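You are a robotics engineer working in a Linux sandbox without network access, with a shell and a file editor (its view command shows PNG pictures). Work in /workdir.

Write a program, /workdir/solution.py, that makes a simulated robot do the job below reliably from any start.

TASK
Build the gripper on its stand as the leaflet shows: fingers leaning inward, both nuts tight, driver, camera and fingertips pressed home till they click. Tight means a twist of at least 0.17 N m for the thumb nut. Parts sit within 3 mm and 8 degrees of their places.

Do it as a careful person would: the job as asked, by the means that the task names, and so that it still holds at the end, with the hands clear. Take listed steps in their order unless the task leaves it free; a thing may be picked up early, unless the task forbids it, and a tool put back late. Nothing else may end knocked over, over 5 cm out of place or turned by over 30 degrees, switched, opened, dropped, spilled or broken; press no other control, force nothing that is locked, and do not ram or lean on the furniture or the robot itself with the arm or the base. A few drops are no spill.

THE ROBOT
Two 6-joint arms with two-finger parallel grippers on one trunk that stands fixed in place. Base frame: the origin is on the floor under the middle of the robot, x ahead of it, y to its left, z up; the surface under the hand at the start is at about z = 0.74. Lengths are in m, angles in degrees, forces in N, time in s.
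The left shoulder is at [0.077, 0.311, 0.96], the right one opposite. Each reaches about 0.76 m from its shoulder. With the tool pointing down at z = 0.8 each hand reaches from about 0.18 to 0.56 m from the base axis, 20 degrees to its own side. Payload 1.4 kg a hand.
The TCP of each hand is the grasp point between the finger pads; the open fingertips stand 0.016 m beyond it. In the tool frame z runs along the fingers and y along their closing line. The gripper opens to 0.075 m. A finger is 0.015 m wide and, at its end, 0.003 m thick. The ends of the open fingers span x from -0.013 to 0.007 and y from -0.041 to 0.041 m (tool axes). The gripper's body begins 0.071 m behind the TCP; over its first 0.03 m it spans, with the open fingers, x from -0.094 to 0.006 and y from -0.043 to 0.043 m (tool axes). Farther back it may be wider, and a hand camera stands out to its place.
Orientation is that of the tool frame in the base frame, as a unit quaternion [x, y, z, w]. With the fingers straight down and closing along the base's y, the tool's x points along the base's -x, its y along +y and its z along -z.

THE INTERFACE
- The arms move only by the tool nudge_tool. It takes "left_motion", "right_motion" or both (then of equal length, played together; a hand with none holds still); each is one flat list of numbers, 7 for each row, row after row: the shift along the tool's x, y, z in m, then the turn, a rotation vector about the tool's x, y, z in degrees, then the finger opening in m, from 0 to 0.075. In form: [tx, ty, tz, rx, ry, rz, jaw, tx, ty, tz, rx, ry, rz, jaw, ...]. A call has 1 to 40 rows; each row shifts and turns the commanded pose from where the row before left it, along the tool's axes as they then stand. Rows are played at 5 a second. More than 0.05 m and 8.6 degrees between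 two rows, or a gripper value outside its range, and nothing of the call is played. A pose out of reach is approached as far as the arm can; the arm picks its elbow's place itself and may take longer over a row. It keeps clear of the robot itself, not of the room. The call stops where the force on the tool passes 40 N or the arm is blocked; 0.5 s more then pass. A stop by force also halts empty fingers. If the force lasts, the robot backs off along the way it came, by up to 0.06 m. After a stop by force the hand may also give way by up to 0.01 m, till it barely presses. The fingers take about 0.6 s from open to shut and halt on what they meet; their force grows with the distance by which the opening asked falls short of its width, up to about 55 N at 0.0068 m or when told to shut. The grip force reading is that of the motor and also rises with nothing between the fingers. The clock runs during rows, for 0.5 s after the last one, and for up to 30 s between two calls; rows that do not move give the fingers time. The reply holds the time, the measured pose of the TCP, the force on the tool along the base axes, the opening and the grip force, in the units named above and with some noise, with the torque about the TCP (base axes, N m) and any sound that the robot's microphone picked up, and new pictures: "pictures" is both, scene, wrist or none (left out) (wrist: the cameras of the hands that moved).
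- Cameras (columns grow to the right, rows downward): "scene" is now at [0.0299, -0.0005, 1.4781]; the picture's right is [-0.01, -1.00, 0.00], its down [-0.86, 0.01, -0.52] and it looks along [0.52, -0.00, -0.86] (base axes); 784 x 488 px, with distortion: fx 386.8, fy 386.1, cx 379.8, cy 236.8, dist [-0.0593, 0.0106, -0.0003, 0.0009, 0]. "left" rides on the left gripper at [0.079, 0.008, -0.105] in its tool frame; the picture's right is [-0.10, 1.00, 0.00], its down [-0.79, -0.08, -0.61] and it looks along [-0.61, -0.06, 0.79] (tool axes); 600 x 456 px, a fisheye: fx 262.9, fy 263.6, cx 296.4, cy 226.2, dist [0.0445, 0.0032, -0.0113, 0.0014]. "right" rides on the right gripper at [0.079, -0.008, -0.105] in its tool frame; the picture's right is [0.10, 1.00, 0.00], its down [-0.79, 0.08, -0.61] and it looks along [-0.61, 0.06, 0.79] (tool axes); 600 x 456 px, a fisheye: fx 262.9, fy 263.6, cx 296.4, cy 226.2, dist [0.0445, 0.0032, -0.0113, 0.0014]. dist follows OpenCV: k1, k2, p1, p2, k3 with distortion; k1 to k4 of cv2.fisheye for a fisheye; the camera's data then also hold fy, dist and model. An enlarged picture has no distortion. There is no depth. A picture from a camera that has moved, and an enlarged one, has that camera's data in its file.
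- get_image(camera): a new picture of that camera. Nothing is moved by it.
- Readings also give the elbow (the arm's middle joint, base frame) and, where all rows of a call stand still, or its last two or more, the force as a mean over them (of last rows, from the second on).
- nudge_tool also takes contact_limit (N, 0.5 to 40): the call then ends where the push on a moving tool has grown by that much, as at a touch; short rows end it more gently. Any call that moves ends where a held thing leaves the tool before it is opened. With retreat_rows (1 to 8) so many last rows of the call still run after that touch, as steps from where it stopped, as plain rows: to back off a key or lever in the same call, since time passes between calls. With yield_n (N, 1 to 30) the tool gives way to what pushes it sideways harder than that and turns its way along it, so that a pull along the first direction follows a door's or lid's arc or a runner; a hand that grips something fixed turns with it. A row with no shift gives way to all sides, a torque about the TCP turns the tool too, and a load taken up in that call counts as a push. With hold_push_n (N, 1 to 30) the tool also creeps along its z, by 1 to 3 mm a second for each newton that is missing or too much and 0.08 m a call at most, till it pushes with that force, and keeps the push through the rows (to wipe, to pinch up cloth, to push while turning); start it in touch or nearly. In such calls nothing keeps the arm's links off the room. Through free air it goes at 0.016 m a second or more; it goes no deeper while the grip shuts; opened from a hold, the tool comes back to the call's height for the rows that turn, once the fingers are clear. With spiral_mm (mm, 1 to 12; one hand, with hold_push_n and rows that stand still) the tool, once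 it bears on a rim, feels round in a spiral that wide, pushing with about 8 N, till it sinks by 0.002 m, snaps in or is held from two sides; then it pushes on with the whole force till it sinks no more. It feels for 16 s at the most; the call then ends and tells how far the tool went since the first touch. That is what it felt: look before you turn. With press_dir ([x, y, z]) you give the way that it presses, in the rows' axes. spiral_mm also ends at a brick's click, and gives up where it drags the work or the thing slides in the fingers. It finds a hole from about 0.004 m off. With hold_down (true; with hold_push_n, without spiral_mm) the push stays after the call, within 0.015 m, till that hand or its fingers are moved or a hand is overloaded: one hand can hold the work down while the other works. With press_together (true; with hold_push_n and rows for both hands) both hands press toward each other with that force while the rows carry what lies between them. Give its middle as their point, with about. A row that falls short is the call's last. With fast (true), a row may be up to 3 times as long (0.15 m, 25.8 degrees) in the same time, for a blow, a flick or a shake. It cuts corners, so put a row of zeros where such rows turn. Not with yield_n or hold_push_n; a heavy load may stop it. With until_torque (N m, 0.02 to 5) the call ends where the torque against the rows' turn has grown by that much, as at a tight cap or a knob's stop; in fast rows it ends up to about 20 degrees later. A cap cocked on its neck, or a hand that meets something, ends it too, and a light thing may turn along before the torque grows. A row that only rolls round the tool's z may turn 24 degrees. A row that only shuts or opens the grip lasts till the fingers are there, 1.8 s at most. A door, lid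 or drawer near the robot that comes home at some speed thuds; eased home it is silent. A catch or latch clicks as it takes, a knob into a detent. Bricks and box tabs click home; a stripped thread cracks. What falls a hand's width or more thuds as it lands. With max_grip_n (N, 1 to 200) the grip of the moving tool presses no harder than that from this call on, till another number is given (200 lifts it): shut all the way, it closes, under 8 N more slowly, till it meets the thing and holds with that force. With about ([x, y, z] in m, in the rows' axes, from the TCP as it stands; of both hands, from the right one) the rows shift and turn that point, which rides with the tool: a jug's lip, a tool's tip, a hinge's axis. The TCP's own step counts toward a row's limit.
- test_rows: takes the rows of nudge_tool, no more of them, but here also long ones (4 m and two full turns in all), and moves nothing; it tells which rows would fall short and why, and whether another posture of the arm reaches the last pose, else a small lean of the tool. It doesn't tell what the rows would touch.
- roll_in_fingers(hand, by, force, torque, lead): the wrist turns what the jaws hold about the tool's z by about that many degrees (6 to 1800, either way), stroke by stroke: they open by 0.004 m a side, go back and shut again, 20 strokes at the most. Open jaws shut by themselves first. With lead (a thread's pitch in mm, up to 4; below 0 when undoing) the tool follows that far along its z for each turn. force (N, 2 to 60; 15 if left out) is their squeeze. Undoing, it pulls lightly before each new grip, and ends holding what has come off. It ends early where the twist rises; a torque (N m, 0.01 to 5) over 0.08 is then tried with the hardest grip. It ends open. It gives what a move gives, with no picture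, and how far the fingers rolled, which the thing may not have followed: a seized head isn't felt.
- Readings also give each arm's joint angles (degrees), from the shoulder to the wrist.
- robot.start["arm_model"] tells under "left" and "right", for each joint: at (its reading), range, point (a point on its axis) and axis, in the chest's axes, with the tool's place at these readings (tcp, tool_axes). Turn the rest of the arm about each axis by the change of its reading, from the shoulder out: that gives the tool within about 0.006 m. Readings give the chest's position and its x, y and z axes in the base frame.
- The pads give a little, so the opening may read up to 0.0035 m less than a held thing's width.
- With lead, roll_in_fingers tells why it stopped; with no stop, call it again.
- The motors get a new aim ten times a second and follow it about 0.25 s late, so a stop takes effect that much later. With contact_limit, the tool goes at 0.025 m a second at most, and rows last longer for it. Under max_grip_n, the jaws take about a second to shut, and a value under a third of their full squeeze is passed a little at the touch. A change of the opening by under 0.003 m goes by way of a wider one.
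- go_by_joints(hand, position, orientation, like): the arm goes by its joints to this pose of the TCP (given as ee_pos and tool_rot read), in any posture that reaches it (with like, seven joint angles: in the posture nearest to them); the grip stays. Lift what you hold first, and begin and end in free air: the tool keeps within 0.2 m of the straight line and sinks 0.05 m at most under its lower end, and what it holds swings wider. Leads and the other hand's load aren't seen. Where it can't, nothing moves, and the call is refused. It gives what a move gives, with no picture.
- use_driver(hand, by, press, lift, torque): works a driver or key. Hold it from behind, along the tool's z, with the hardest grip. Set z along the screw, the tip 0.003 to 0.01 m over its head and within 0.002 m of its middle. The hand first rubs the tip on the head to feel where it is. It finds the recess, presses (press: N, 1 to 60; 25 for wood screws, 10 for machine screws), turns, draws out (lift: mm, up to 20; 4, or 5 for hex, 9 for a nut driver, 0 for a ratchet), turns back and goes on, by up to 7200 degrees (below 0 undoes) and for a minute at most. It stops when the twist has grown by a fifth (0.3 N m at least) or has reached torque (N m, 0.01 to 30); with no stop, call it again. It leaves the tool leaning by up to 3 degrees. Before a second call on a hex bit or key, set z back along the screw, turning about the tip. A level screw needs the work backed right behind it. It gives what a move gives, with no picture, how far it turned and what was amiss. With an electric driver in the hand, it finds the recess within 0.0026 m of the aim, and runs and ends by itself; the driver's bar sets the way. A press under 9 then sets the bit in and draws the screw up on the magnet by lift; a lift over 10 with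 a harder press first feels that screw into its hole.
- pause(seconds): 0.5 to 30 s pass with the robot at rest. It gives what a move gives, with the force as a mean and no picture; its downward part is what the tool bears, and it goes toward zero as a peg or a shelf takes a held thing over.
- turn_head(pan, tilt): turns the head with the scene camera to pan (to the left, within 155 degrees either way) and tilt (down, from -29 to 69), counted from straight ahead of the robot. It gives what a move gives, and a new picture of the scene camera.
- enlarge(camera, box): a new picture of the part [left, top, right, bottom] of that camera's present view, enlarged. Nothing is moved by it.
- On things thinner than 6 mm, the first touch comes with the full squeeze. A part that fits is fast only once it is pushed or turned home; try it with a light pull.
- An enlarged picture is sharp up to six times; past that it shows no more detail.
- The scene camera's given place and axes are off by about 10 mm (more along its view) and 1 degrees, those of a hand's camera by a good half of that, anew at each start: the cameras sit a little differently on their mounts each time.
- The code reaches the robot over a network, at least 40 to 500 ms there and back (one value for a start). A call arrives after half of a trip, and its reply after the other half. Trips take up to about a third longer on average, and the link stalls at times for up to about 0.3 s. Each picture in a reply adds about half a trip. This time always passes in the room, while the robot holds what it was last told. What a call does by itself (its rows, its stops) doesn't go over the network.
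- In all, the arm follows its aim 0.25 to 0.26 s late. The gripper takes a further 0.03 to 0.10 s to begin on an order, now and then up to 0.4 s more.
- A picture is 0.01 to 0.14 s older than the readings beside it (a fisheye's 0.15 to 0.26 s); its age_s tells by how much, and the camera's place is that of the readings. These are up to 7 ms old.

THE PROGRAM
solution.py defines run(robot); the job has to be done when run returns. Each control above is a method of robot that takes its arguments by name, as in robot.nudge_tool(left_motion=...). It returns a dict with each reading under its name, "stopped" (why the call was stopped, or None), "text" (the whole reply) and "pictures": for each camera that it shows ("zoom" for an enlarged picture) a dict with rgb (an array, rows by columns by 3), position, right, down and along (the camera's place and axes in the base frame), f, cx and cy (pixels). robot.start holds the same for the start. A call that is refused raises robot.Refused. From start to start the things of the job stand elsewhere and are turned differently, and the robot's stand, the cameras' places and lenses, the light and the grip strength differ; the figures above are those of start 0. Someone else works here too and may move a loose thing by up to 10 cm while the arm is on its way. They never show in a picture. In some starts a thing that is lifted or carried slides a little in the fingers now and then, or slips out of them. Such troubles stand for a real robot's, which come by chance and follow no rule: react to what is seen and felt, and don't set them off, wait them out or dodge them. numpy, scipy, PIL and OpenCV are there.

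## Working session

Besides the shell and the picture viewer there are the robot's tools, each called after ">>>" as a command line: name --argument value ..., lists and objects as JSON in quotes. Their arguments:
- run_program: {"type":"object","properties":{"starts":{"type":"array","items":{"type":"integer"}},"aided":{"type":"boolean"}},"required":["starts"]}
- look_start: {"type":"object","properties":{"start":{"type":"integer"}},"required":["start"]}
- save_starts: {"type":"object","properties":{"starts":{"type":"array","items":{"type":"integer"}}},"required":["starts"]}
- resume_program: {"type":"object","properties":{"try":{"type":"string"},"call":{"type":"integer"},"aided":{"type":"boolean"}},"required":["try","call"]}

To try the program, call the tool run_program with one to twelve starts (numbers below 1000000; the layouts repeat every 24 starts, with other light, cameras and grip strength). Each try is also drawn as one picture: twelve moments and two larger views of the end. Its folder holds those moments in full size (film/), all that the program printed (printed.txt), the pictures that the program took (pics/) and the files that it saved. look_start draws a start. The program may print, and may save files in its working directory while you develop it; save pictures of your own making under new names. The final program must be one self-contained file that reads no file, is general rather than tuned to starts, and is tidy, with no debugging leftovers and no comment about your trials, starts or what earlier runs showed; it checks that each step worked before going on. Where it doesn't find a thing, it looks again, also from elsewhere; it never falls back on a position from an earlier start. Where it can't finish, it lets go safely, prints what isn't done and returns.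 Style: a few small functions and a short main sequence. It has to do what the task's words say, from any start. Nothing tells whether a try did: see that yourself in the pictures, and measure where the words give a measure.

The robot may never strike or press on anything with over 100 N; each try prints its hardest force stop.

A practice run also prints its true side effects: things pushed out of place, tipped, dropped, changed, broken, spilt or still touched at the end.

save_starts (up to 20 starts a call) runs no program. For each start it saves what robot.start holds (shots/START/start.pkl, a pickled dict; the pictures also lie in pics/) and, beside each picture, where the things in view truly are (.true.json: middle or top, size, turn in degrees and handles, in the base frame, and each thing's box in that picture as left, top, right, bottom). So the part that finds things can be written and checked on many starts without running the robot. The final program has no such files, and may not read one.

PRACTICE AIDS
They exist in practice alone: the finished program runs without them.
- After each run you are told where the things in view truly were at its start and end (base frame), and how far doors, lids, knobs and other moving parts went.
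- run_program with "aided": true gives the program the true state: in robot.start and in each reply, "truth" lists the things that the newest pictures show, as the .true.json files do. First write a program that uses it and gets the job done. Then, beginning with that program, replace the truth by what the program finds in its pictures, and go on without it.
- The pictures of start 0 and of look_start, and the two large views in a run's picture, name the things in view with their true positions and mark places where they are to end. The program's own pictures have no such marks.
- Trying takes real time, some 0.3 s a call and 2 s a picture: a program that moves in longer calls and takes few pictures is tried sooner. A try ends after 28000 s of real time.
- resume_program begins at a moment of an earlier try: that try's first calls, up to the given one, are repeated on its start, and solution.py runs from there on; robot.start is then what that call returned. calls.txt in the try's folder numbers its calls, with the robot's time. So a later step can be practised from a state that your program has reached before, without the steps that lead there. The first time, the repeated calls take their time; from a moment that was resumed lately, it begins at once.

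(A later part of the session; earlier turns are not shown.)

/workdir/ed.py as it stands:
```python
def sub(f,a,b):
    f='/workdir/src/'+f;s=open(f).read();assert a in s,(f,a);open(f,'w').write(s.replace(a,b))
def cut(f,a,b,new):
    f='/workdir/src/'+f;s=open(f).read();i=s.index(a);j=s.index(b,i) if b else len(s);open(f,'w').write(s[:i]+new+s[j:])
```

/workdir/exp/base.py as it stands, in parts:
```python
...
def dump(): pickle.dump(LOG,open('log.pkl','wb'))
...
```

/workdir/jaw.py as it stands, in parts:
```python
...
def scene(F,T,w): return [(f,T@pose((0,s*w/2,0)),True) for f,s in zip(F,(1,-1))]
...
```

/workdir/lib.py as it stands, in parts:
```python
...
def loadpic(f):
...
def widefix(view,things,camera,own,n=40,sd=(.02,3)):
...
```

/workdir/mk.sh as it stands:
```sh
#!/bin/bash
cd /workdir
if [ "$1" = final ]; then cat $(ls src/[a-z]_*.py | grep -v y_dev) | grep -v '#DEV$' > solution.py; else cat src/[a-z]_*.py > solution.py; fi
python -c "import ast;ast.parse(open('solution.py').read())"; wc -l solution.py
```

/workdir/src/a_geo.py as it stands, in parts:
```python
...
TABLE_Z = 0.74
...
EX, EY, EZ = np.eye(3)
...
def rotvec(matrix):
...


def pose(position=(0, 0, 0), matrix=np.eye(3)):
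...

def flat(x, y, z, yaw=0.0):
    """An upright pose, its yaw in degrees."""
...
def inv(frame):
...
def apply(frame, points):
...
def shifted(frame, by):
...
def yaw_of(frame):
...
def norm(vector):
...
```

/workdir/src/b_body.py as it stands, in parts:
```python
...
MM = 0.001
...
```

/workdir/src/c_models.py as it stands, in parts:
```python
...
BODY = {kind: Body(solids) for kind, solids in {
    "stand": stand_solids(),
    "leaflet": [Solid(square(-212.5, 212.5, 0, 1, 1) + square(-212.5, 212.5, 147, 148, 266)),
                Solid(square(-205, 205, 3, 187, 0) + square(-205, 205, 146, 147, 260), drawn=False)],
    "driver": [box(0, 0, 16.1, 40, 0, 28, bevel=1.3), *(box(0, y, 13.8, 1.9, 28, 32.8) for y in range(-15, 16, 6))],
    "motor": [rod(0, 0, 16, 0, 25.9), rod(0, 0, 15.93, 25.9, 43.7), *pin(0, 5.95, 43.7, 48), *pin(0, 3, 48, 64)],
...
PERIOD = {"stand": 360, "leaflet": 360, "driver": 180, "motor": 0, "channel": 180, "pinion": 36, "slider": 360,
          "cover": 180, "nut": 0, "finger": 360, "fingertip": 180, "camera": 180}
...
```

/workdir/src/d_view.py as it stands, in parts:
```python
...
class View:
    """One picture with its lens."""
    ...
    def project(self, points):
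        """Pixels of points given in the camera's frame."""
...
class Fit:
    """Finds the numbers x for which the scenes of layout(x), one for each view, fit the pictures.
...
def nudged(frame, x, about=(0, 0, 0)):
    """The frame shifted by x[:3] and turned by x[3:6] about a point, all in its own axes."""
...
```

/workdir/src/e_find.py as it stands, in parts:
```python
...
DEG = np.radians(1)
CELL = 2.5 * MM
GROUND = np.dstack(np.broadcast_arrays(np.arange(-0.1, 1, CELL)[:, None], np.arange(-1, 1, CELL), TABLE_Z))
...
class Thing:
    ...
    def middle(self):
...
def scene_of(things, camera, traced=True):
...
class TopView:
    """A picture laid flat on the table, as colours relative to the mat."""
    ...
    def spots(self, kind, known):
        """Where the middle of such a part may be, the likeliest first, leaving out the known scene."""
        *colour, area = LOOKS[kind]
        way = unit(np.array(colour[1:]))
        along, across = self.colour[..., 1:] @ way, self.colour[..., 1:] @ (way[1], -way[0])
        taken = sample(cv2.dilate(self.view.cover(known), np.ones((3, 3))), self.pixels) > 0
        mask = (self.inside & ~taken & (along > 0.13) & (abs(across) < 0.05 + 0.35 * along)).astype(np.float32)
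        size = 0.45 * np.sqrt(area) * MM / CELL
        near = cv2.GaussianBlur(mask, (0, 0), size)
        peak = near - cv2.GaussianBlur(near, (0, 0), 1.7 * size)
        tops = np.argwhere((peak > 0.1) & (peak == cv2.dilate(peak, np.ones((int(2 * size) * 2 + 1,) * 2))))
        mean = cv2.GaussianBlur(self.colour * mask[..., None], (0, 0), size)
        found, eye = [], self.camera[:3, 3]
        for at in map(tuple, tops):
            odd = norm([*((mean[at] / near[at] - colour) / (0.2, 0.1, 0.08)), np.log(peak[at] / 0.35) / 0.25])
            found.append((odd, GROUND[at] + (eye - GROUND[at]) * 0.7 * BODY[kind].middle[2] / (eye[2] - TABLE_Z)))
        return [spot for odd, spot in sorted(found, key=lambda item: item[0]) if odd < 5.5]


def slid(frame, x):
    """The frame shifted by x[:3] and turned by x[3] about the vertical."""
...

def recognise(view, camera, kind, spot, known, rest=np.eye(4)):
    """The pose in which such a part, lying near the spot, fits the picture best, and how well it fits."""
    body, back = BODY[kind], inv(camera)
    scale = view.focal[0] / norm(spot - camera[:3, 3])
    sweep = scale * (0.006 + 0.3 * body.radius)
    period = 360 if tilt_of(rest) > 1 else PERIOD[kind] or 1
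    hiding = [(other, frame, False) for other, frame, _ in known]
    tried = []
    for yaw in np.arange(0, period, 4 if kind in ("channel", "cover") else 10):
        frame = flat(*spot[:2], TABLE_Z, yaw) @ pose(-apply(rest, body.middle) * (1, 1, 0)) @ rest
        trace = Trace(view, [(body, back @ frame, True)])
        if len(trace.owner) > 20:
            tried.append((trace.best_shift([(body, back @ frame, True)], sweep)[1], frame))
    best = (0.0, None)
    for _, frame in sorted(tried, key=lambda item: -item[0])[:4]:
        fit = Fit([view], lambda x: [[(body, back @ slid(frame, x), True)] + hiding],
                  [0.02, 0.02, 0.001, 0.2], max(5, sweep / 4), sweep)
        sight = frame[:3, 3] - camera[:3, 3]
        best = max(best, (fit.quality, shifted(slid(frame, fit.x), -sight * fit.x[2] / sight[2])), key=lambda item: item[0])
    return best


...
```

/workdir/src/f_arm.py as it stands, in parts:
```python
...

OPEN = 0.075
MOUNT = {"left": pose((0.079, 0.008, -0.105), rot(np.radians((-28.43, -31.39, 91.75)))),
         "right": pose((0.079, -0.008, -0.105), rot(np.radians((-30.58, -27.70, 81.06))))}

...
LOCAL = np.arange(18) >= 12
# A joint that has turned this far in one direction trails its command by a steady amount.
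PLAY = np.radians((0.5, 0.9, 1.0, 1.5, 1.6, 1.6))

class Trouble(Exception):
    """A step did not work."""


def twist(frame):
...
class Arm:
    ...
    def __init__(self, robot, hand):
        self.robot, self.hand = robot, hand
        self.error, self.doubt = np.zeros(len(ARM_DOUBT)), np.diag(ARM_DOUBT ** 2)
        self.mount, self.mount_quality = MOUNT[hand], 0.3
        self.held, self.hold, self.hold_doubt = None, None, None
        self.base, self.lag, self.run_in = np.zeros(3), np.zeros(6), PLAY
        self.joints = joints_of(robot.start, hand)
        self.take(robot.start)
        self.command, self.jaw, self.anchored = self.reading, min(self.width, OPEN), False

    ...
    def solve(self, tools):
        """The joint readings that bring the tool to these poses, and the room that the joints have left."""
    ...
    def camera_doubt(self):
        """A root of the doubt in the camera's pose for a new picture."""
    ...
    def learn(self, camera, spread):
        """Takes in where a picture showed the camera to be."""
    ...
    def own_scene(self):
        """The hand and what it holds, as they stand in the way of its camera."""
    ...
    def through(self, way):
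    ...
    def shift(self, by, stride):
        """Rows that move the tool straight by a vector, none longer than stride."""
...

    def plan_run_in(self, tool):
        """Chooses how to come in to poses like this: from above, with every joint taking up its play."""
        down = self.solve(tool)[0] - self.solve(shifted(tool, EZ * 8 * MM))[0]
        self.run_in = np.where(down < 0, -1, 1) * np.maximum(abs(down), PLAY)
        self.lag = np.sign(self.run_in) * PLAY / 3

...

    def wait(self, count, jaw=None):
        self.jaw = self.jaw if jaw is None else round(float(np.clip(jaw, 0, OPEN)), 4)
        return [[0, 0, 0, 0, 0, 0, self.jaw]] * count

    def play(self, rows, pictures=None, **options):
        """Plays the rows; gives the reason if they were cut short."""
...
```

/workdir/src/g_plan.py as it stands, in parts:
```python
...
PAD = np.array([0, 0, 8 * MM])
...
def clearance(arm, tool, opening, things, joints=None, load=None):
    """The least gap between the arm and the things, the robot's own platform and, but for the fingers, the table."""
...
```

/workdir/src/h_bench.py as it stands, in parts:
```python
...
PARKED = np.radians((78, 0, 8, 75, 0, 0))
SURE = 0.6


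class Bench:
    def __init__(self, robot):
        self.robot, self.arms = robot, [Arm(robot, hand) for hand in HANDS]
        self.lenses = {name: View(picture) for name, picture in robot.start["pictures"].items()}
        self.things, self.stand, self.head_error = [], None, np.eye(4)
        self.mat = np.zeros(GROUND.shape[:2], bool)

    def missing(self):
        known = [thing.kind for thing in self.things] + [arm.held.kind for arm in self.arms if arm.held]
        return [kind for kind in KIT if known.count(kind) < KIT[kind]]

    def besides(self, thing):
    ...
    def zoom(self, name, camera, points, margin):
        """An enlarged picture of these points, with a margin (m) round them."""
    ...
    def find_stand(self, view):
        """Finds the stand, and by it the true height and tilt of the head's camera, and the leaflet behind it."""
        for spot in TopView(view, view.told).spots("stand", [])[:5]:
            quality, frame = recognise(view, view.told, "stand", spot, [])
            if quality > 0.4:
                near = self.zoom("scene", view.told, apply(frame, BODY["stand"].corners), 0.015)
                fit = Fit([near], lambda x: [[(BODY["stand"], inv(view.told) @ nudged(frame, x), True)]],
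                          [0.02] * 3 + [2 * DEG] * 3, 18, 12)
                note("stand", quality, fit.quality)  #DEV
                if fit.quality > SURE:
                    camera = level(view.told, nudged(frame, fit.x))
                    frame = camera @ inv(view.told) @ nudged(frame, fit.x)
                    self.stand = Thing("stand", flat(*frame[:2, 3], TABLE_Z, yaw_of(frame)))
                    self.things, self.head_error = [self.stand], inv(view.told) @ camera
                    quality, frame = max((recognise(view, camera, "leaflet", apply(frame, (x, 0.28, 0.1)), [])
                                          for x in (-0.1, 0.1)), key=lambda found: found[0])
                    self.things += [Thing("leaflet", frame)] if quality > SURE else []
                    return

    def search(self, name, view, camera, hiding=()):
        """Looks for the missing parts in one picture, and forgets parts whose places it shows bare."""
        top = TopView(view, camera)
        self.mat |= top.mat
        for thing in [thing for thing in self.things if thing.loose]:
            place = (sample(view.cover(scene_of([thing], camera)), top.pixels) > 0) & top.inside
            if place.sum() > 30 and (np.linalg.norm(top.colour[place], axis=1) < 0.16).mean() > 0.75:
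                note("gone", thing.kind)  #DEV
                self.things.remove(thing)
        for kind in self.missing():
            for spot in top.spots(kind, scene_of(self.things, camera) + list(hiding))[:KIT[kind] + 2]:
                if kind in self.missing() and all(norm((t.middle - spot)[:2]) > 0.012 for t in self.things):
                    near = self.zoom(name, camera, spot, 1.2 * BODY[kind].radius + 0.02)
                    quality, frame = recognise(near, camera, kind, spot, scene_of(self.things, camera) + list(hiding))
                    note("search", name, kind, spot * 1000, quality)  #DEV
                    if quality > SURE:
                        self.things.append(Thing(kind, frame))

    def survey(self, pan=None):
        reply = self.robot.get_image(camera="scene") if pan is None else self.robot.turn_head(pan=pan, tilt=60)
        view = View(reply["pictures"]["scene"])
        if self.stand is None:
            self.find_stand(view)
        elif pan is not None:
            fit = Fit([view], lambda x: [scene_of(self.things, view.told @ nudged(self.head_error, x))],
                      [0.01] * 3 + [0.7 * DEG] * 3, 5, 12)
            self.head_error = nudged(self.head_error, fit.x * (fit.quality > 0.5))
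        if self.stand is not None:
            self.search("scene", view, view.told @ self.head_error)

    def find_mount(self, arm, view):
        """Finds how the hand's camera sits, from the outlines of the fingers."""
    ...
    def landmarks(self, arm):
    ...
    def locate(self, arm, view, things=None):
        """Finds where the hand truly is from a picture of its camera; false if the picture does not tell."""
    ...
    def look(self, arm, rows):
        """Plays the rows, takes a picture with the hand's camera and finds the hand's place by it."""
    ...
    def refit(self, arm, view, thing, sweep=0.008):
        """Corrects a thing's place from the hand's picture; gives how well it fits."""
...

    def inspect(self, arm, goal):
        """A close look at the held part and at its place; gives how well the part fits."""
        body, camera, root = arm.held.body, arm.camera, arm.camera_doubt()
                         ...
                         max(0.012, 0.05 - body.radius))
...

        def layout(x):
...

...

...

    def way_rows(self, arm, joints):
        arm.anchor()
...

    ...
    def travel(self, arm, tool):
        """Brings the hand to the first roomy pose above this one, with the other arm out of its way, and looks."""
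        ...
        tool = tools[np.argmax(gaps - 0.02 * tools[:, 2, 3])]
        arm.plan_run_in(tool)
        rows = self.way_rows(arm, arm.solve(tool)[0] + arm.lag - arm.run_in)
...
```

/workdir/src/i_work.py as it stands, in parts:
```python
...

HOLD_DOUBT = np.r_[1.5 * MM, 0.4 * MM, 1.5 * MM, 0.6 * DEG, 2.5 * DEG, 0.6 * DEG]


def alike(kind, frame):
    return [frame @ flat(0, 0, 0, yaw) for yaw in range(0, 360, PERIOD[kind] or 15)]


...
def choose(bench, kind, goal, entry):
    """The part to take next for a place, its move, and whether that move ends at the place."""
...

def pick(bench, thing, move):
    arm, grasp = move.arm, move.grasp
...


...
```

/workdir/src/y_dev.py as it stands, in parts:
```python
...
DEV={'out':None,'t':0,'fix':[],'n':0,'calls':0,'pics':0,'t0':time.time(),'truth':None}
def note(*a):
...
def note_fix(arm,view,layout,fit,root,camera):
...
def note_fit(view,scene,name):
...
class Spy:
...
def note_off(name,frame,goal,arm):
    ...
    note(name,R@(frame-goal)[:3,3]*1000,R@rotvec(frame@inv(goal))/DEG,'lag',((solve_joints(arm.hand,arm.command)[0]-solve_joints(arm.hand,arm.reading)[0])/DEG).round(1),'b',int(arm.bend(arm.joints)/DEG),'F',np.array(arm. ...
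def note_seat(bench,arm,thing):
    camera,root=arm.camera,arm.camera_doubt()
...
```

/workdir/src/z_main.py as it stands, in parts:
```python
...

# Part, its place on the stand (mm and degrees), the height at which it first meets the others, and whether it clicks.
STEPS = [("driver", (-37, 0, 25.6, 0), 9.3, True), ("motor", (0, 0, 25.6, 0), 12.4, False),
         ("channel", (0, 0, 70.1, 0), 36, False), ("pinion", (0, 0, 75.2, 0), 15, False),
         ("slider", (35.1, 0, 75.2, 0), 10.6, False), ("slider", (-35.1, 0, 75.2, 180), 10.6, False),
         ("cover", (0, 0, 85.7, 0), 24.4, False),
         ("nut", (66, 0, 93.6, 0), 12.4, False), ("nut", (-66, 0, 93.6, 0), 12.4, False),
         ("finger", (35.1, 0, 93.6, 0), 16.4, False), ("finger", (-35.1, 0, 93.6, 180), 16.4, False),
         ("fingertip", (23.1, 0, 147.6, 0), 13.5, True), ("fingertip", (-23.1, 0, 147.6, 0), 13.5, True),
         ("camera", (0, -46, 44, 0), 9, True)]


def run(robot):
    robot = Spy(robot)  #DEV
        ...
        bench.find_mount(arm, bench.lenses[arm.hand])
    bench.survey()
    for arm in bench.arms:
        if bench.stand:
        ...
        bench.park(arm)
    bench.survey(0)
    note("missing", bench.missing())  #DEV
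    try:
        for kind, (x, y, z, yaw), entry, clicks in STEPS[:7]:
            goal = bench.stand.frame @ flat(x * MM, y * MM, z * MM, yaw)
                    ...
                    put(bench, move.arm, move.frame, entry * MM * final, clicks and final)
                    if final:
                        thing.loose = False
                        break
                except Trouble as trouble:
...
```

View /workdir/tmp/m.png

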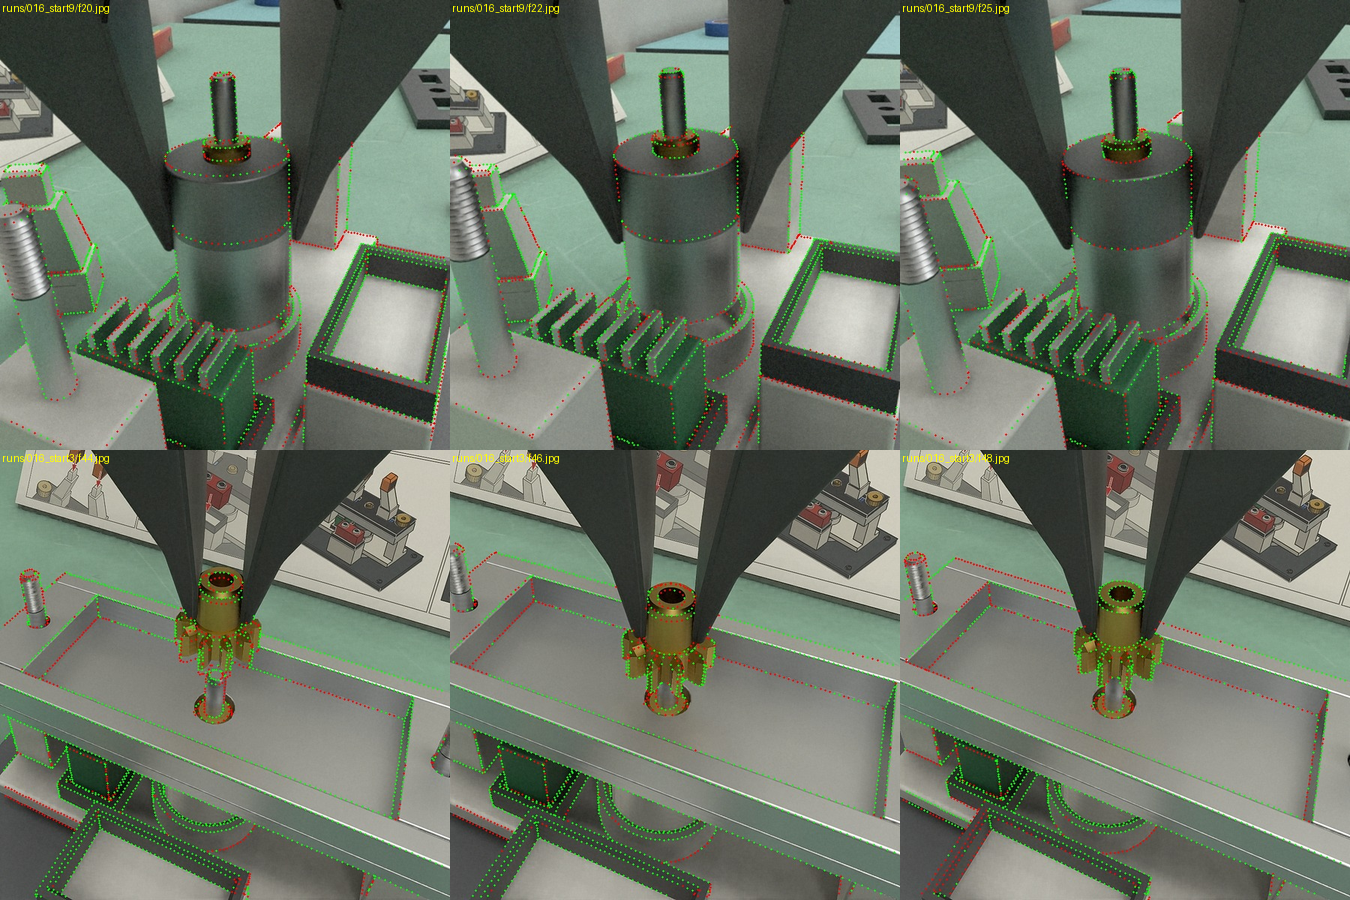

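```bash
cd /workdir && cat > /tmp/e.py <<'E'
exec(open('/workdir/ed.py').read())
cut('f_arm.py','# A joint that has turned','\n\nclass Trouble','')
sub('f_arm.py','self.base, self.lag, self.run_in = np.zeros(3), np.zeros(6), PLAY','self.base, self.lag = np.zeros(3), np.zeros(6)')
sub('f_arm.py','self.held, self.hold, self.hold_doubt = None, None, None','self.held, self.hold, self.hold_quality = None, None, 1.0')
cut('f_arm.py','    def plan_run_in','    def wait','''    def lower(self, tool, rise=RUN_IN):
        """Rows that come straight down to a pose from above it, so that the joints trail alike each time."""
        heights = np.r_[rise, np.linspace(rise, 0, 1 + round(rise / (3 * MM)))]
        return self.through(self.solve(np.array([shifted(tool, EZ * height) for height in heights]))[0] + self.lag)

    def correct(self, tool, gain=1.0):
        """Takes in how far the joints stopped short of a pose."""
        self.lag = self.lag + gain * (self.solve(tool)[0] - self.solve(self.tool)[0])

''')
sub('f_arm.py','OPEN = 0.075\n','OPEN = 0.075\nRUN_IN = 0.015\n')
cut('h_bench.py','    def inspect','    def way_rows','''    def find_hold(self, arm, view):
        """Finds how the held part sits between the fingers; the search is wider if it seems to have slid."""
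        hiding = scene_of(self.things, arm.camera, False) + arm.own_scene()[:-1]
        back, scale = inv(arm.mount), view.focal[0] * MM / 0.14

        def layout(x):
            return [[(arm.held.body, nudged(back, x, PAD) @ arm.hold, True)] + hiding]

        best = Fit([view], layout, FIRM_HOLD, 0.7 * scale)
        note("  held firm", best.quality, best.x[:3] * 1000, best.x[3:] / DEG)  #DEV
        if best.quality < min(0.85, arm.hold_quality - 0.04):
            best = max(best, Fit([view], layout, 3 * FIRM_HOLD, 0.7 * scale, 4 * scale), key=lambda fit: fit.quality)
            for tilt in (0, 5, -5, 11, -11, 19, -19):
                if best.quality < 0.8:
                    fit = Fit([view], layout, SLID_HOLD, 1.5 * scale, 10 * scale, (0, 0, 0, 0, tilt * DEG, 0))
                    best = fit if fit.quality > best.quality + 0.03 else best
            note("  held wide", best.quality, best.x[:3] * 1000, best.x[3:] / DEG)  #DEV
        arm.hold_quality = best.quality if best.quality > 0.5 else 1.0
        if best.quality > 0.45:
            arm.hold = nudged(np.eye(4), best.x, PAD) @ arm.hold

    def close_look(self, arm, points, margin, things):
        """An enlarged picture from the hand, whose place is corrected by these things in it."""
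        camera, root, view = arm.camera, arm.camera_doubt(), self.zoom(arm.hand, arm.camera, points, margin)
        hiding = scene_of([thing for thing in self.things if thing not in things], camera, False) + arm.own_scene()
        scale = view.focal[0] * MM / 0.16

        def layout(x):
            return [scene_of(things, nudged(camera, root @ x)) + hiding]

        fit = max((Fit([view], layout, np.ones(6), reach * scale, sweep * scale) for reach, sweep in ((1.5, 0), (1, 4))),
                  key=lambda fit: fit.quality)
        note_fix(arm, view, layout, fit, root, camera)  #DEV
        if fit.quality > 0.45:
            arm.learn(nudged(camera, root @ fit.x), root @ fit.spread @ root.T)
        return view

    def find_seat(self, arm, view, thing, doubt):
        """Corrects the pose of a part on the stand from a close look; gives how well it fits."""
        back, hiding = inv(arm.camera), scene_of(self.besides(thing), arm.camera, False) + arm.own_scene()
        scale = view.focal[0] * MM / norm(apply(back, thing.middle))
        fit = max((Fit([view], lambda x: [[(thing.body, back @ nudged(thing.frame, x), True)] + hiding],
                       doubt, scale, sweep * scale) for sweep in (0, 4)), key=lambda fit: fit.quality)
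        note("  seat", thing.kind, fit.quality, fit.x[:3] * 1000, fit.x[3:] / DEG)  #DEV
        if fit.quality > 0.5:
            thing.frame = nudged(thing.frame, fit.x)
        return fit.quality

    def inspect(self, arm, goal, support=None):
        """A close look at the held part, at its place and at the part that is to bear it."""
        body = arm.held.body
        points = np.vstack([apply(frame, body.corners) for frame in (goal, arm.tool @ arm.hold)])
        view = self.close_look(arm, points, max(0.012, 0.05 - body.radius),
                               [thing for thing in self.landmarks(arm) if thing is not support])
        self.find_hold(arm, view)
        if support:
            self.find_seat(arm, view, support, PLAY_IN_SEAT)
        note_all(self, arm, view)  #DEV

''')
sub('h_bench.py','SURE = 0.6\n','''SURE = 0.6
FIRM_HOLD = np.r_[0.4 * MM, 0.2 * MM, 0.4 * MM, 0.2 * DEG, 0.3 * DEG, 0.2 * DEG]
SLID_HOLD = np.r_[4 * MM, 0.6 * MM, 4 * MM, 0.8 * DEG, 10 * DEG, 0.8 * DEG]
PLAY_IN_SEAT = np.r_[0.8 * MM, 0.5 * MM, 0.1 * MM, 0.3 * DEG, 0.3 * DEG, 0.5 * DEG]
''')
cut('h_bench.py','        arm.plan_run_in(tool)',None,'''        arm.lag = np.zeros(6)
        rows = self.way_rows(arm, arm.solve(shifted(tool, EZ * RUN_IN))[0])
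        return tool, self.look(arm, rows + arm.lower(tool))
''')
cut('i_work.py','HOLD_DOUBT','def alike','\n')
cut('i_work.py','def pick',None,'''def off_grasp(arm, thing, grasp):
    """The shift and turn of a part from where a grasp wants it, in the tool's axes."""
    return twist(pose(-PAD) @ inv(arm.tool) @ thing.frame @ grasp.tool @ pose(PAD))


def pick(bench, thing, move):
    arm, grasp = move.arm, move.grasp
    above = thing.body.corners[:, 2].max() - grasp.point[2] + 0.012
    arm.wait(0, grasp.width + 0.016)
    tool, view = bench.travel(arm, shifted(thing.frame @ grasp.tool, EZ * (above + 0.006)))
    if bench.refit(arm, view, thing) < 0.55 and not (bench.locate(arm, view, [thing]) and bench.refit(arm, view, thing) > 0.55):
        bench.things.remove(thing)
        raise Trouble(f"the {thing.kind} is not where it was")
    note_off("pick 0", arm.tool @ inv(grasp.tool), thing.frame, arm)  #DEV
    for rise, gain in ((max(above, RUN_IN), 1.0), (RUN_IN, 0.8), (RUN_IN, 0.6)):
        arm.correct(tool, gain)
        tool = thing.frame @ grasp.tool
        bench.refit(arm, bench.look(arm, arm.lower(tool, rise)), thing)
        note_off("pick 1", arm.tool @ inv(grasp.tool), thing.frame, arm)  #DEV
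        if norm(off_grasp(arm, thing, grasp)[:3] * (1, 0.7, 1)) < 1.8 * MM:
            break
    arm.play(arm.wait(1, 0.0), max_grip_n=200)
    if abs(arm.width - grasp.width + MM) > 4 * MM:
        arm.play(arm.wait(1, grasp.width + 0.016) + arm.shift(EZ * above, 0.01))
        raise Trouble(f"the grip missed the {thing.kind}")
    arm.hold = nudged(np.eye(4), off_grasp(arm, thing, grasp) * (1, 0, 1, 0, 1, 0), PAD) @ inv(grasp.tool)
    arm.held, arm.hold_quality = thing, 1.0
    bench.things.remove(thing)
    arm.play(arm.shift(EZ * 0.03, 0.012))


def release(bench, arm, frame):
    thing, arm.held = arm.held, None
    spare = next(spare for spare in (0.014, 0.01, 0.007, 0.005)
                 if spare < 0.006 or clearance(arm, arm.tool, arm.width + spare, bench.things) > 2 * MM)
    thing.frame = frame
    bench.things.append(thing)
    top = apply(frame, thing.body.corners)[:, 2].max()
    arm.play(arm.wait(1, arm.width + spare) + arm.shift(EZ * (top - arm.tool[2, 3] + 0.028), 0.008) + arm.wait(2))


def check_seat(bench, arm, thing):
    """Looks closely at a part that was just let go; gives how well it fits in the pose found."""
    view = bench.close_look(arm, apply(thing.frame, thing.body.corners), max(0.012, 0.05 - thing.body.radius),
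                            [other for other in bench.landmarks(arm) if other is not thing])
    quality = bench.find_seat(arm, view, thing, np.r_[[1.5 * MM] * 3, [1.5 * DEG] * 3])
    note_all(bench, arm, view)  #DEV
    return quality


def misfit(arm, goal):
    """How far the held part is off its place sideways, and how high above it."""
    frame = arm.tool @ arm.hold
    turn = rotvec(frame @ inv(goal)) * (0.3, 0.3, 0.8 * bool(PERIOD[arm.held.kind]))
    return np.hypot(norm((frame - goal)[:2, 3]), norm(turn) * arm.held.body.radius), (frame - goal)[2, 3]


def engage(bench, arm, place, support, entry):
    """Lowers the held part till it has entered its place, lifting it and aiming anew if it lands on the rim."""
    def tool(height):
        return shifted(place(), EZ * height) @ inv(arm.hold)

    aim, _ = bench.travel(arm, tool(entry + 0.012))
    bench.inspect(arm, place(), support)
    note_off("put 0", arm.tool @ arm.hold, place(), arm)  #DEV
    arm.correct(aim)
    for attempt in range(10):
        aim = tool(entry + 2.5 * MM)
        arm.play(arm.lower(aim) + arm.wait(1))
        bench.inspect(arm, place(), support)
        arm.correct(aim, 0.7)
        note_off("put 1", arm.tool @ arm.hold, place(), arm)  #DEV
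        off, height = misfit(arm, place())
        if off < (0.8 + 0.1 * attempt) * MM or not entry:
            arm.play(arm.shift(EZ * (entry - 4 * MM * bool(entry) - height), 0.0025) + arm.wait(1))
            bench.inspect(arm, place(), support)
            note_off("put 2", arm.tool @ arm.hold, place(), arm)  #DEV
            if misfit(arm, place())[1] < entry - 2 * MM or not entry:
                return
    raise RuntimeError("not in")


def put(bench, arm, goal, support, entry, clicks, depth):
    relative = inv((support or bench.stand).frame) @ goal

    def place():
        return (support or bench.stand).frame @ relative

    engage(bench, arm, place, support, entry)
    if entry:
        arm.play(arm.shift(-EZ * (misfit(arm, place())[1] - depth + 2 * MM), 0.003) + arm.wait(1))
        note_off("put 3", arm.tool @ arm.hold, place(), arm)  #DEV
    for press in range(5):
        if "snap" in arm.reply["text"] or not clicks:
            break
        arm.play(arm.shift(-EZ * 3 * MM, 0.002))
        note_off("put 4", arm.tool @ arm.hold, place(), arm)  #DEV
    if press:
        arm.play(arm.shift(EZ * 3 * MM * press, 0.005))
    thing = arm.held
    release(bench, arm, shifted(place(), EZ * depth))
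    check_seat(bench, arm, thing)
    note_off("SEAT", thing.frame, place(), arm)  #DEV
    thing.frame = place() if not depth else thing.frame
''')
cut('y_dev.py','def note_seat',None,'''def note_all(bench,arm,view):
    own=arm.own_scene()
    if arm.held: own[-1]=own[-1][:2]+(True,)
    note_fit(view,scene_of(bench.landmarks(arm),arm.camera)+own,DEV['n'])
class _P(pickle.Pickler):
    def persistent_id(s,o):
        if isinstance(o,Spy): return 'robot'
        if isinstance(o,Body): return next(k for k in BODY if BODY[k] is o)
        if isinstance(o,type) and o.__name__ in globals() and globals()[o.__name__] is o and o.__module__==Spy.__module__: return '#'+o.__name__
def dev_save(name,*state):
    _P(open(f'ck_{name}_{DEV["calls"]}.pkl','wb')).dump((DEV['calls'],DEV['n'],state))
def dev_load(f,robot):
    u=pickle.Unpickler(open(f,'rb'))
    class U(pickle.Unpickler):
        def persistent_load(s,k): return robot if k=='robot' else globals()[k[1:]] if k[0]=='#' else BODY[k]
    DEV['calls'],DEV['n'],state=U(open(f,'rb')).load();return state
''')
cut('z_main.py','# Part, its place','def run','''# Part, its place on the stand (mm and degrees), the height at which it first meets the others, and whether it clicks.
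STEPS = [("driver", None, (-37, 0, 25.6, 0), 9.3, True), ("motor", None, (0, 0, 25.6, 0), 12.4, False),
         ("channel", None, (0, 0, 70.1, 0), 36, False), ("pinion", 1, (0, 0, 75.2, 0), 14.4, False),
         ("slider", None, (35.1, 0, 75.2, 0), 10.6, False), ("slider", None, (-35.1, 0, 75.2, 180), 10.6, False),
         ("cover", None, (0, 0, 85.7, 0), 24.4, False),
         ("nut", None, (66, 0, 93.6, 0), 12.4, False), ("nut", None, (-66, 0, 93.6, 0), 12.4, False),
         ("finger", 4, (35.1, 0, 93.6, 0), 16.6, False), ("finger", 5, (-35.1, 0, 93.6, 180), 16.6, False),
         ("fingertip", 9, (23.1, 0, 147.6, 0), 13.5, True), ("fingertip", 10, (-23.1, 0, 147.6, 0), 13.5, True),
         ("camera", None, (0, -46, 44, 0), 9, True)]


''')
cut('z_main.py','    try:\n        for kind','                    if final:','''    built = []
    try:
        for kind, on, (x, y, z, yaw), entry, clicks in STEPS:
            dev_save(len(built), bench, built)  #DEV
            goal = nominal = bench.stand.frame @ flat(x * MM, y * MM, z * MM, yaw)
            support = built[on] if on else None
            if support:
                goal = support.frame @ inv(support.nominal) @ goal
            for _ in range(3):
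                try:
                    thing, move, final = choose(bench, kind, goal, entry * MM)
                    note("=====", kind, final, move.arm.hand, move.grasp.pitch, move.grasp.point * 1000, move.grasp.width * 1000, move.cost)  #DEV
                    pick(bench, thing, move)
                    put(bench, move.arm, move.frame, support if final else None, entry * MM * final, clicks and final, 9 * MM * (kind == "nut" and final))
''')
sub('z_main.py','''                        thing.loose = False
''','''                        thing.loose, thing.nominal = False, move.frame @ inv(goal) @ nominal
                        built.append(thing)
''')
sub('z_main.py','''                    bench.survey()
    except Exception''','''                    bench.survey(0)
            else:
                break
    except Exception''')
E
python /tmp/e.py; ./mk.sh; cat t22.py
```

```text
1474 solution.py
exec(open('lib.py').read())
LAY=pickle.load(open('tmp/layouts24.pkl','rb'));T=[Thing(*x) for x in LAY[7]]
f=sorted(glob.glob('runs/011_start7/pics/*scene.png'));print(f)
v=View(loadpic(f[2]));q,c=widefix(v,T,v.told,[],5,(.01,1));top=TopView(v,c);m=[t for t in T if t.kind=='motor'][0]
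print(q,np.array(top.spots('motor',scene_of([t for t in T if t is not m],c)))*1000)
i,j=((m.middle-GROUND[0,0])[:2]/CELL).astype(int);print(top.colour[i-4:i+14:2,j])
cv2.imwrite('tmp/m.png',np.hstack([v.rgb[...,::-1][:440],(top.inside*255)[::-1,::-1,None].repeat(3,2)]))
```

```bash
cd /workdir && grep "search.*motor\|missing" runs/016_start7/out.txt | head; cat > t22.py <<'E'
exec(open('lib.py').read())
LAY=pickle.load(open('tmp/layouts24.pkl','rb'));T=[Thing(*x) for x in LAY[7]]
f=sorted(glob.glob('runs/016_start7/pics/*scene.png'));print(f)
v=View(loadpic(f[2]));q,c=widefix(v,T,v.told,[],5,(.01,1));top=TopView(v,c);m=[t for t in T if t.kind=='motor'][0]
print(q,np.array(top.spots('motor',scene_of([t for t in T if t is not m],c)))*1000)
i,j=((m.middle-GROUND[0,0])[:2]/CELL).astype(int);print(top.colour[i-6:i+22:2,j].T)
u,w=v.project(apply(inv(c),m.middle)).astype(int)
cv2.imwrite('tmp/m.png',np.hstack([v.rgb[...,::-1][:440],cv2.resize(v.rgb[w-40:w+40,u-40:u+40,::-1],(440,440))]))
E
rm -f tmp/m.png; python t22.py
```

```text
[16 0s] search scene motor [ 638.94 -225.69 762.4 ] 0.36
[17 0s] search scene motor [648.65 485.15 762.4 ] 0.27
[18 0s] search scene motor [651.07 434.2 762.4 ] 0.20
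[25 24s] search scene motor [ 643.75 -371.16 762.4 ] 0.26
[26 24s] search scene motor [ 641.32 -259.57 762.4 ] 0.32
[27 24s] search scene motor [648.6 482.76 762.4 ] 0.18
[27 24s] missing ['motor']
[49 74s] search scene motor [ 646.18 -371.16 762.4 ] 0.29
[50 74s] search scene motor [ 641.32 -264.42 762.4 ] 0.34
[51 74s] search scene motor [648.6 482.76 762.4 ] 0.25
['runs/016_start7/pics/000_scene.png', 'runs/016_start7/pics/001_scene.png', 'runs/016_start7/pics/027_scene.png', 'runs/016_start7/pics/058_scene.png', 'runs/016_start7/pics/062_scene.png', 'runs/016_start7/pics/066_scene.png']
0.8740623766285037 [[ 568.52  -29.01  762.4 ]
 [ 648.58  485.29  762.4 ]
 [ 651.    434.35  762.4 ]
 [ 784.43 -497.22  762.4 ]
 [ 750.47 -499.65  762.4 ]]
[[-0.22 -0.41 -0.37 -0.32 -0.54 -0.61 -0.38 -0.16 -0.22 -0.28 -0.21 -0.13 -0.14 -0.13]
 [ 0.   -0.02  0.    0.02  0.01  0.04  0.15  0.25  0.31  0.41  0.39  0.31  0.23  0.19]
 [ 0.    0.    0.01  0.02  0.02  0.04  0.09  0.1   0.03 -0.23 -0.25 -0.09  0.02  0.06]]
```

View /workdir/tmp/m.png

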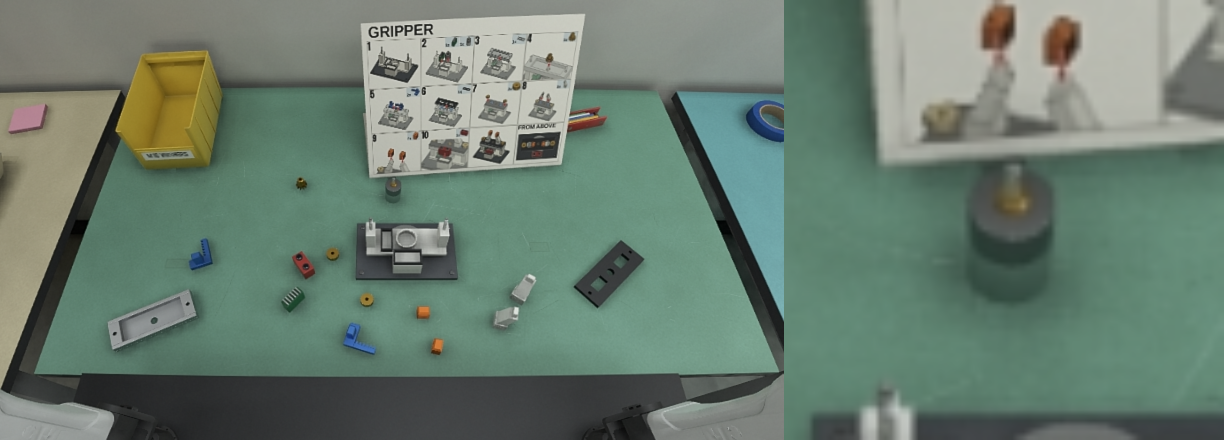

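```bash
cd /workdir && cat t9.py | head -40; cat > /tmp/e.py <<'E'
exec(open('/workdir/ed.py').read())
sub('e_find.py','def recognise(view, camera, kind, spot, known, rest=np.eye(4)):','def recognise(view, camera, kind, spot, known, rest=np.eye(4), yaws=None):')
sub('e_find.py','for yaw in np.arange(0, period, 4 if kind in ("channel", "cover") else 10):','for yaw in yaws or range(0, period, 4 if kind in ("channel", "cover") else 10):')
sub('e_find.py','''GROUND[at] + (eye - GROUND[at]) * 0.7 * BODY[kind].middle[2] / (eye[2] - TABLE_Z)''','''GROUND[at] + (eye - GROUND[at]) * height / (eye[2] - TABLE_Z)''')
sub('e_find.py','''        found, eye = [], self.camera[:3, 3]
''','''        found, eye = [], self.camera[:3, 3]
        height = BODY[kind].middle[2] * (1.15 if kind == "motor" else 0.7)  # The motor's sides mirror the mat.
''')
E
python /tmp/e.py; cat > t25.py <<'E'
exec(open('lib.py').read())
LAY=pickle.load(open('tmp/layouts24.pkl','rb'))
for s in range(24):
    T=[Thing(*x) for x in LAY[s]];st=[t for t in T if t.kind=='stand'][0];lf=[t for t in T if t.kind=='leaflet']
    v=View(pickle.load(open(f'shots/{s}/start.pkl','rb'))['pictures']['scene']);q,c=widefix(v,[t for t in T if t.kind!='leaflet'],v.told,[],5,(.01,1))
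    t0=time.time()
    R=[recognise(v,c,'leaflet',apply(st.frame,(x,.27,.1)),[],yaws=[yaw_of(st.frame)+a for a in range(-9,10,3)]) for x in (-.12,0,.12)]
    q2,f=max(R,key=lambda r:r[0]);rel=inv(st.frame)@f
    m=[t for t in T if t.kind=='motor'];sp=TopView(v,c).spots('motor',scene_of([t for t in T if t.kind not in('motor','leaflet')]+[Thing('leaflet',f)],c))
    print(s,round(q,2),np.array([r[0] for r in R]),rel[:2,3]*1000,round(yaw_of(rel),1),lf and ((lf[0].frame-f)[:2,3]*1000),round(time.time()-t0,1),'motor',m and sp and (sp[0]-m[0].middle)[:2]*1000)
E
python t25.py
```

```text
exec(open('lib.py').read())
CAM=pickle.load(open('tmp/scenecam.pkl','rb'));OUT={};ims=[]
for s in range(12):
    L=pickle.load(open(f'runs/009_start{s}/log.pkl','rb'));v=View(L[0][1]['pictures']['scene']);true,W=CAM[s];Z=[View(r['pictures']['zoom']) for _,r in L[1:]]
    t0=time.time();top=TopView(v,v.told);sp=top.spots('stand',[])
    q,T=recognise(v,v.told,'stand',sp[0],[])
    S=BODY['stand'];f=Fit([Z[-1]],lambda x:[[(S,inv(v.told)@nudged(T,x),True)]],[.02]*3+[2*D]*3,14,10);T=nudged(T,f.x)
    cam=level(v.told,T);T=cam@inv(v.told)@T;E=true@inv(cam);things=[Thing('stand',T)]
    ql,Tl=max((recognise(v,cam,'leaflet',apply(T,(x,.28,.1)),[]) for x in(-.1,.1)),key=lambda a:a[0]);things.append(Thing('leaflet',Tl))
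    print(s,len(sp),'stand',round(q,2),round(f.quality,2),(E@T)[:3,3]*1000,round(yaw_of(E@T),1),'tilt err',round(tilt_of(E),2),'leaf',round(ql,2),(inv(T)@Tl)[:2,3]*1000,round(yaw_of(inv(T)@Tl)),round(time.time()-t0,1))
    OUT[s]=[('stand',E@T),('leaflet',E@Tl)]+W
    top=TopView(v,cam);line=''
    for kind in list(LOOKS)[1:]:
        line+=' '+kind
        for spot in top.spots(kind,scene_of(things,cam)):
            d=[norm((apply(E,spot)-apply(F,BODY[n].middle))[:2]) for n,F in W];k=int(np.argmin(d))
            if d[k]>.04: line+=' x';continue
            q,F=recognise(Z[k],cam,kind,spot,scene_of(things,cam))
            if W[k][0]!=kind: line+=f' ({W[k][0]} {q:.2f})';continue
            e=inv(W[k][1])@E@F;things.append(Thing(kind,F));a=wrap(yaw_of(e),PERIOD[kind] or .01);line+=f' {q:.2f}'+(f'[!{norm(e[:3,3])*1000:.0f}mm {a:.0f}]' if norm(e[:3,3])>.003 or abs(a)>3 else '')
    print('  ',line,len(things)-2,len(W),round(time.time()-t0,1))
pickle.dump(OUT,open('tmp/layouts.pkl','wb'))
0 0.84 [0.52 0.92 0.91] [ 62.9 234.6] -3.1 [0.69 0.62] 0.6 motor [ 73.82 300.09]
1 0.82 [0.61 0.98 0.36] [13.7  92.21] -1.1 [ 1.18 -0.38] 1.0 motor [ 1.33 -0.45]
2 0.84 [0.61 0.82 0.72] [ 36.79 149.89] -2.2 [-8.14 -0.11] 0.6 motor [3.88 1.51]
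3 0.81 [0.67 0.85 0.73] [-29.27 173.3 ] -2.0 [1.33 0.3 ] 0.7 motor [5.48 1.19]
4 0.65 [0.62 0.46 0.24] [-121.14  177.74] 2.1 [-1.19 -0.76] 0.6 motor [1.44 1.27]
5 0.85 [0.67 0.71 0.73] [ 52.85 187.27] -3.0 [ 2.19 -2.62] 0.6 motor [-135.08 -214.05]
6 0.68 [0.65 0.77 0.62] [-30.3  215.45] 0.5 [ 3.82 -3.14] 0.6 motor [4.44 1.49]
7 0.86 [0.48 0.51 0.72] [139.6  186.76] 5.2 [2.12 0.43] 0.8 motor [ 5.09 -1.51]
8 0.78 [0.44 0.5  0.71] [103.07 172.78] 0.6 [0.11 0.31] 0.7 motor [4.63 3.02]
9 0.8 [0.63 0.84 0.84] [ 65.   213.28] -3.1 [ 1.32 -2.06] 0.6 motor [-197.19  -94.33]
10 0.8 [0.7  0.99 0.99] [ 56.84 217.57] -2.1 [-0.61  0.03] 0.6 motor [ 1.62 -0.53]
11 0.77 [0.41 0.68 0.41] [-30.76 207.53] -6.9 [ 1.75 -0.72] 0.5 motor [1.07 3.16]
12 0.83 [0.64 0.92 0.44] [  5.49 228.07] -1.4 [  2.91 113.68] 0.5 motor [ 4.68 -1.22]
13 0.65 [0.37 0.99 0.99] [ 70.74 206.09] -4.9 [ 0.99 -1.69] 0.6 motor [3.26 0.53]
14 0.82 [0.68 0.66 0.43] [-64.97 201.41] -3.4 [-22.97   1.93] 0.5 motor [1.13 1.92]
15 0.79 [0.66 0.95 0.57] [-13.   184.44] -1.8 [289.61 -71.27] 0.9 motor [3.74 1.07]
16 0.77 [0.58 0.46 0.49] [-113.36  170.06] -2.4 [0.38 0.16] 0.5 motor [-210.27 -291.71]
17 0.66 [0.57 0.38 0.23] [-201.39  162.39] -2.5 [ -0.63 -31.95] 0.6 motor [  28.07 -249.24]
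18 0.67 [0.7  0.69 0.5 ] [-78.38 242.38] 2.0 [114.17 -53.32] 0.4 motor [2.51 1.46]
19 0.81 [0.52 0.97 0.47] [  5.8  236.91] -0.6 [  91.71 -131.22] 0.7 motor [ 3.45 -3.59]
20 0.71 [0.35 0.71 0.32] [ 25.42 218.15] 1.0 [146.84 -63.08] 0.7 motor [3.06 2.91]
21 0.82 [0.82 0.52 0.44] [-100.5   222.49] 0.7 [ 0.05 -0.  ] 0.6 motor [2.45 1.83]
22 0.86 [0.4  1.   0.44] [-20.99 212.78] -2.8 [-0.08  8.7 ] 0.7 motor [ 2.15 -1.27]
23 0.85 [0.68 0.81 0.59] [-18.09 235.95] 1.6 [237.15  43.18] 0.6 motor [1.13 1.42]
```

```bash
cd /workdir && cat > /tmp/e.py <<'E'
exec(open('/workdir/ed.py').read())
cut('h_bench.py','                    quality, frame = max((recognise(view, camera, "leaflet"','    def search','''                    return

    def find_leaflet(self, view, camera):
        """Finds the leaflet, which stands behind the stand and must not be touched."""
        yaws = [yaw_of(self.stand.frame) + turn for turn in range(-9, 10, 3)]
        for x in np.arange(-0.24, 0.25, 0.06):
            quality, frame = recognise(view, camera, "leaflet", apply(self.stand.frame, (x, 0.27, 0.1)), [], yaws=yaws)
            if quality > self.leaflet_quality:
                self.things = [thing for thing in self.things if thing.kind != "leaflet"] + [Thing("leaflet", frame)]
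                self.leaflet_quality = quality
        note("leaflet", self.leaflet_quality, [t.middle * 1000 for t in self.things if t.kind == "leaflet"])  #DEV

''')
sub('h_bench.py',"of the head's camera, and the leaflet behind it.","of the head's camera.")
sub('h_bench.py','self.things, self.stand, self.head_error = [], None, np.eye(4)','self.things, self.stand, self.head_error, self.leaflet_quality = [], None, np.eye(4), 0.5')
sub('h_bench.py','''        if self.stand is not None:
            self.search''','''        if self.stand is not None:
            if self.leaflet_quality < 0.9:
                self.find_leaflet(view, view.told @ self.head_error)
            self.search''')
sub('e_find.py','1.15 if kind','1.25 if kind')
E
python /tmp/e.py; ./mk.sh
```

```text
1484 solution.py
```

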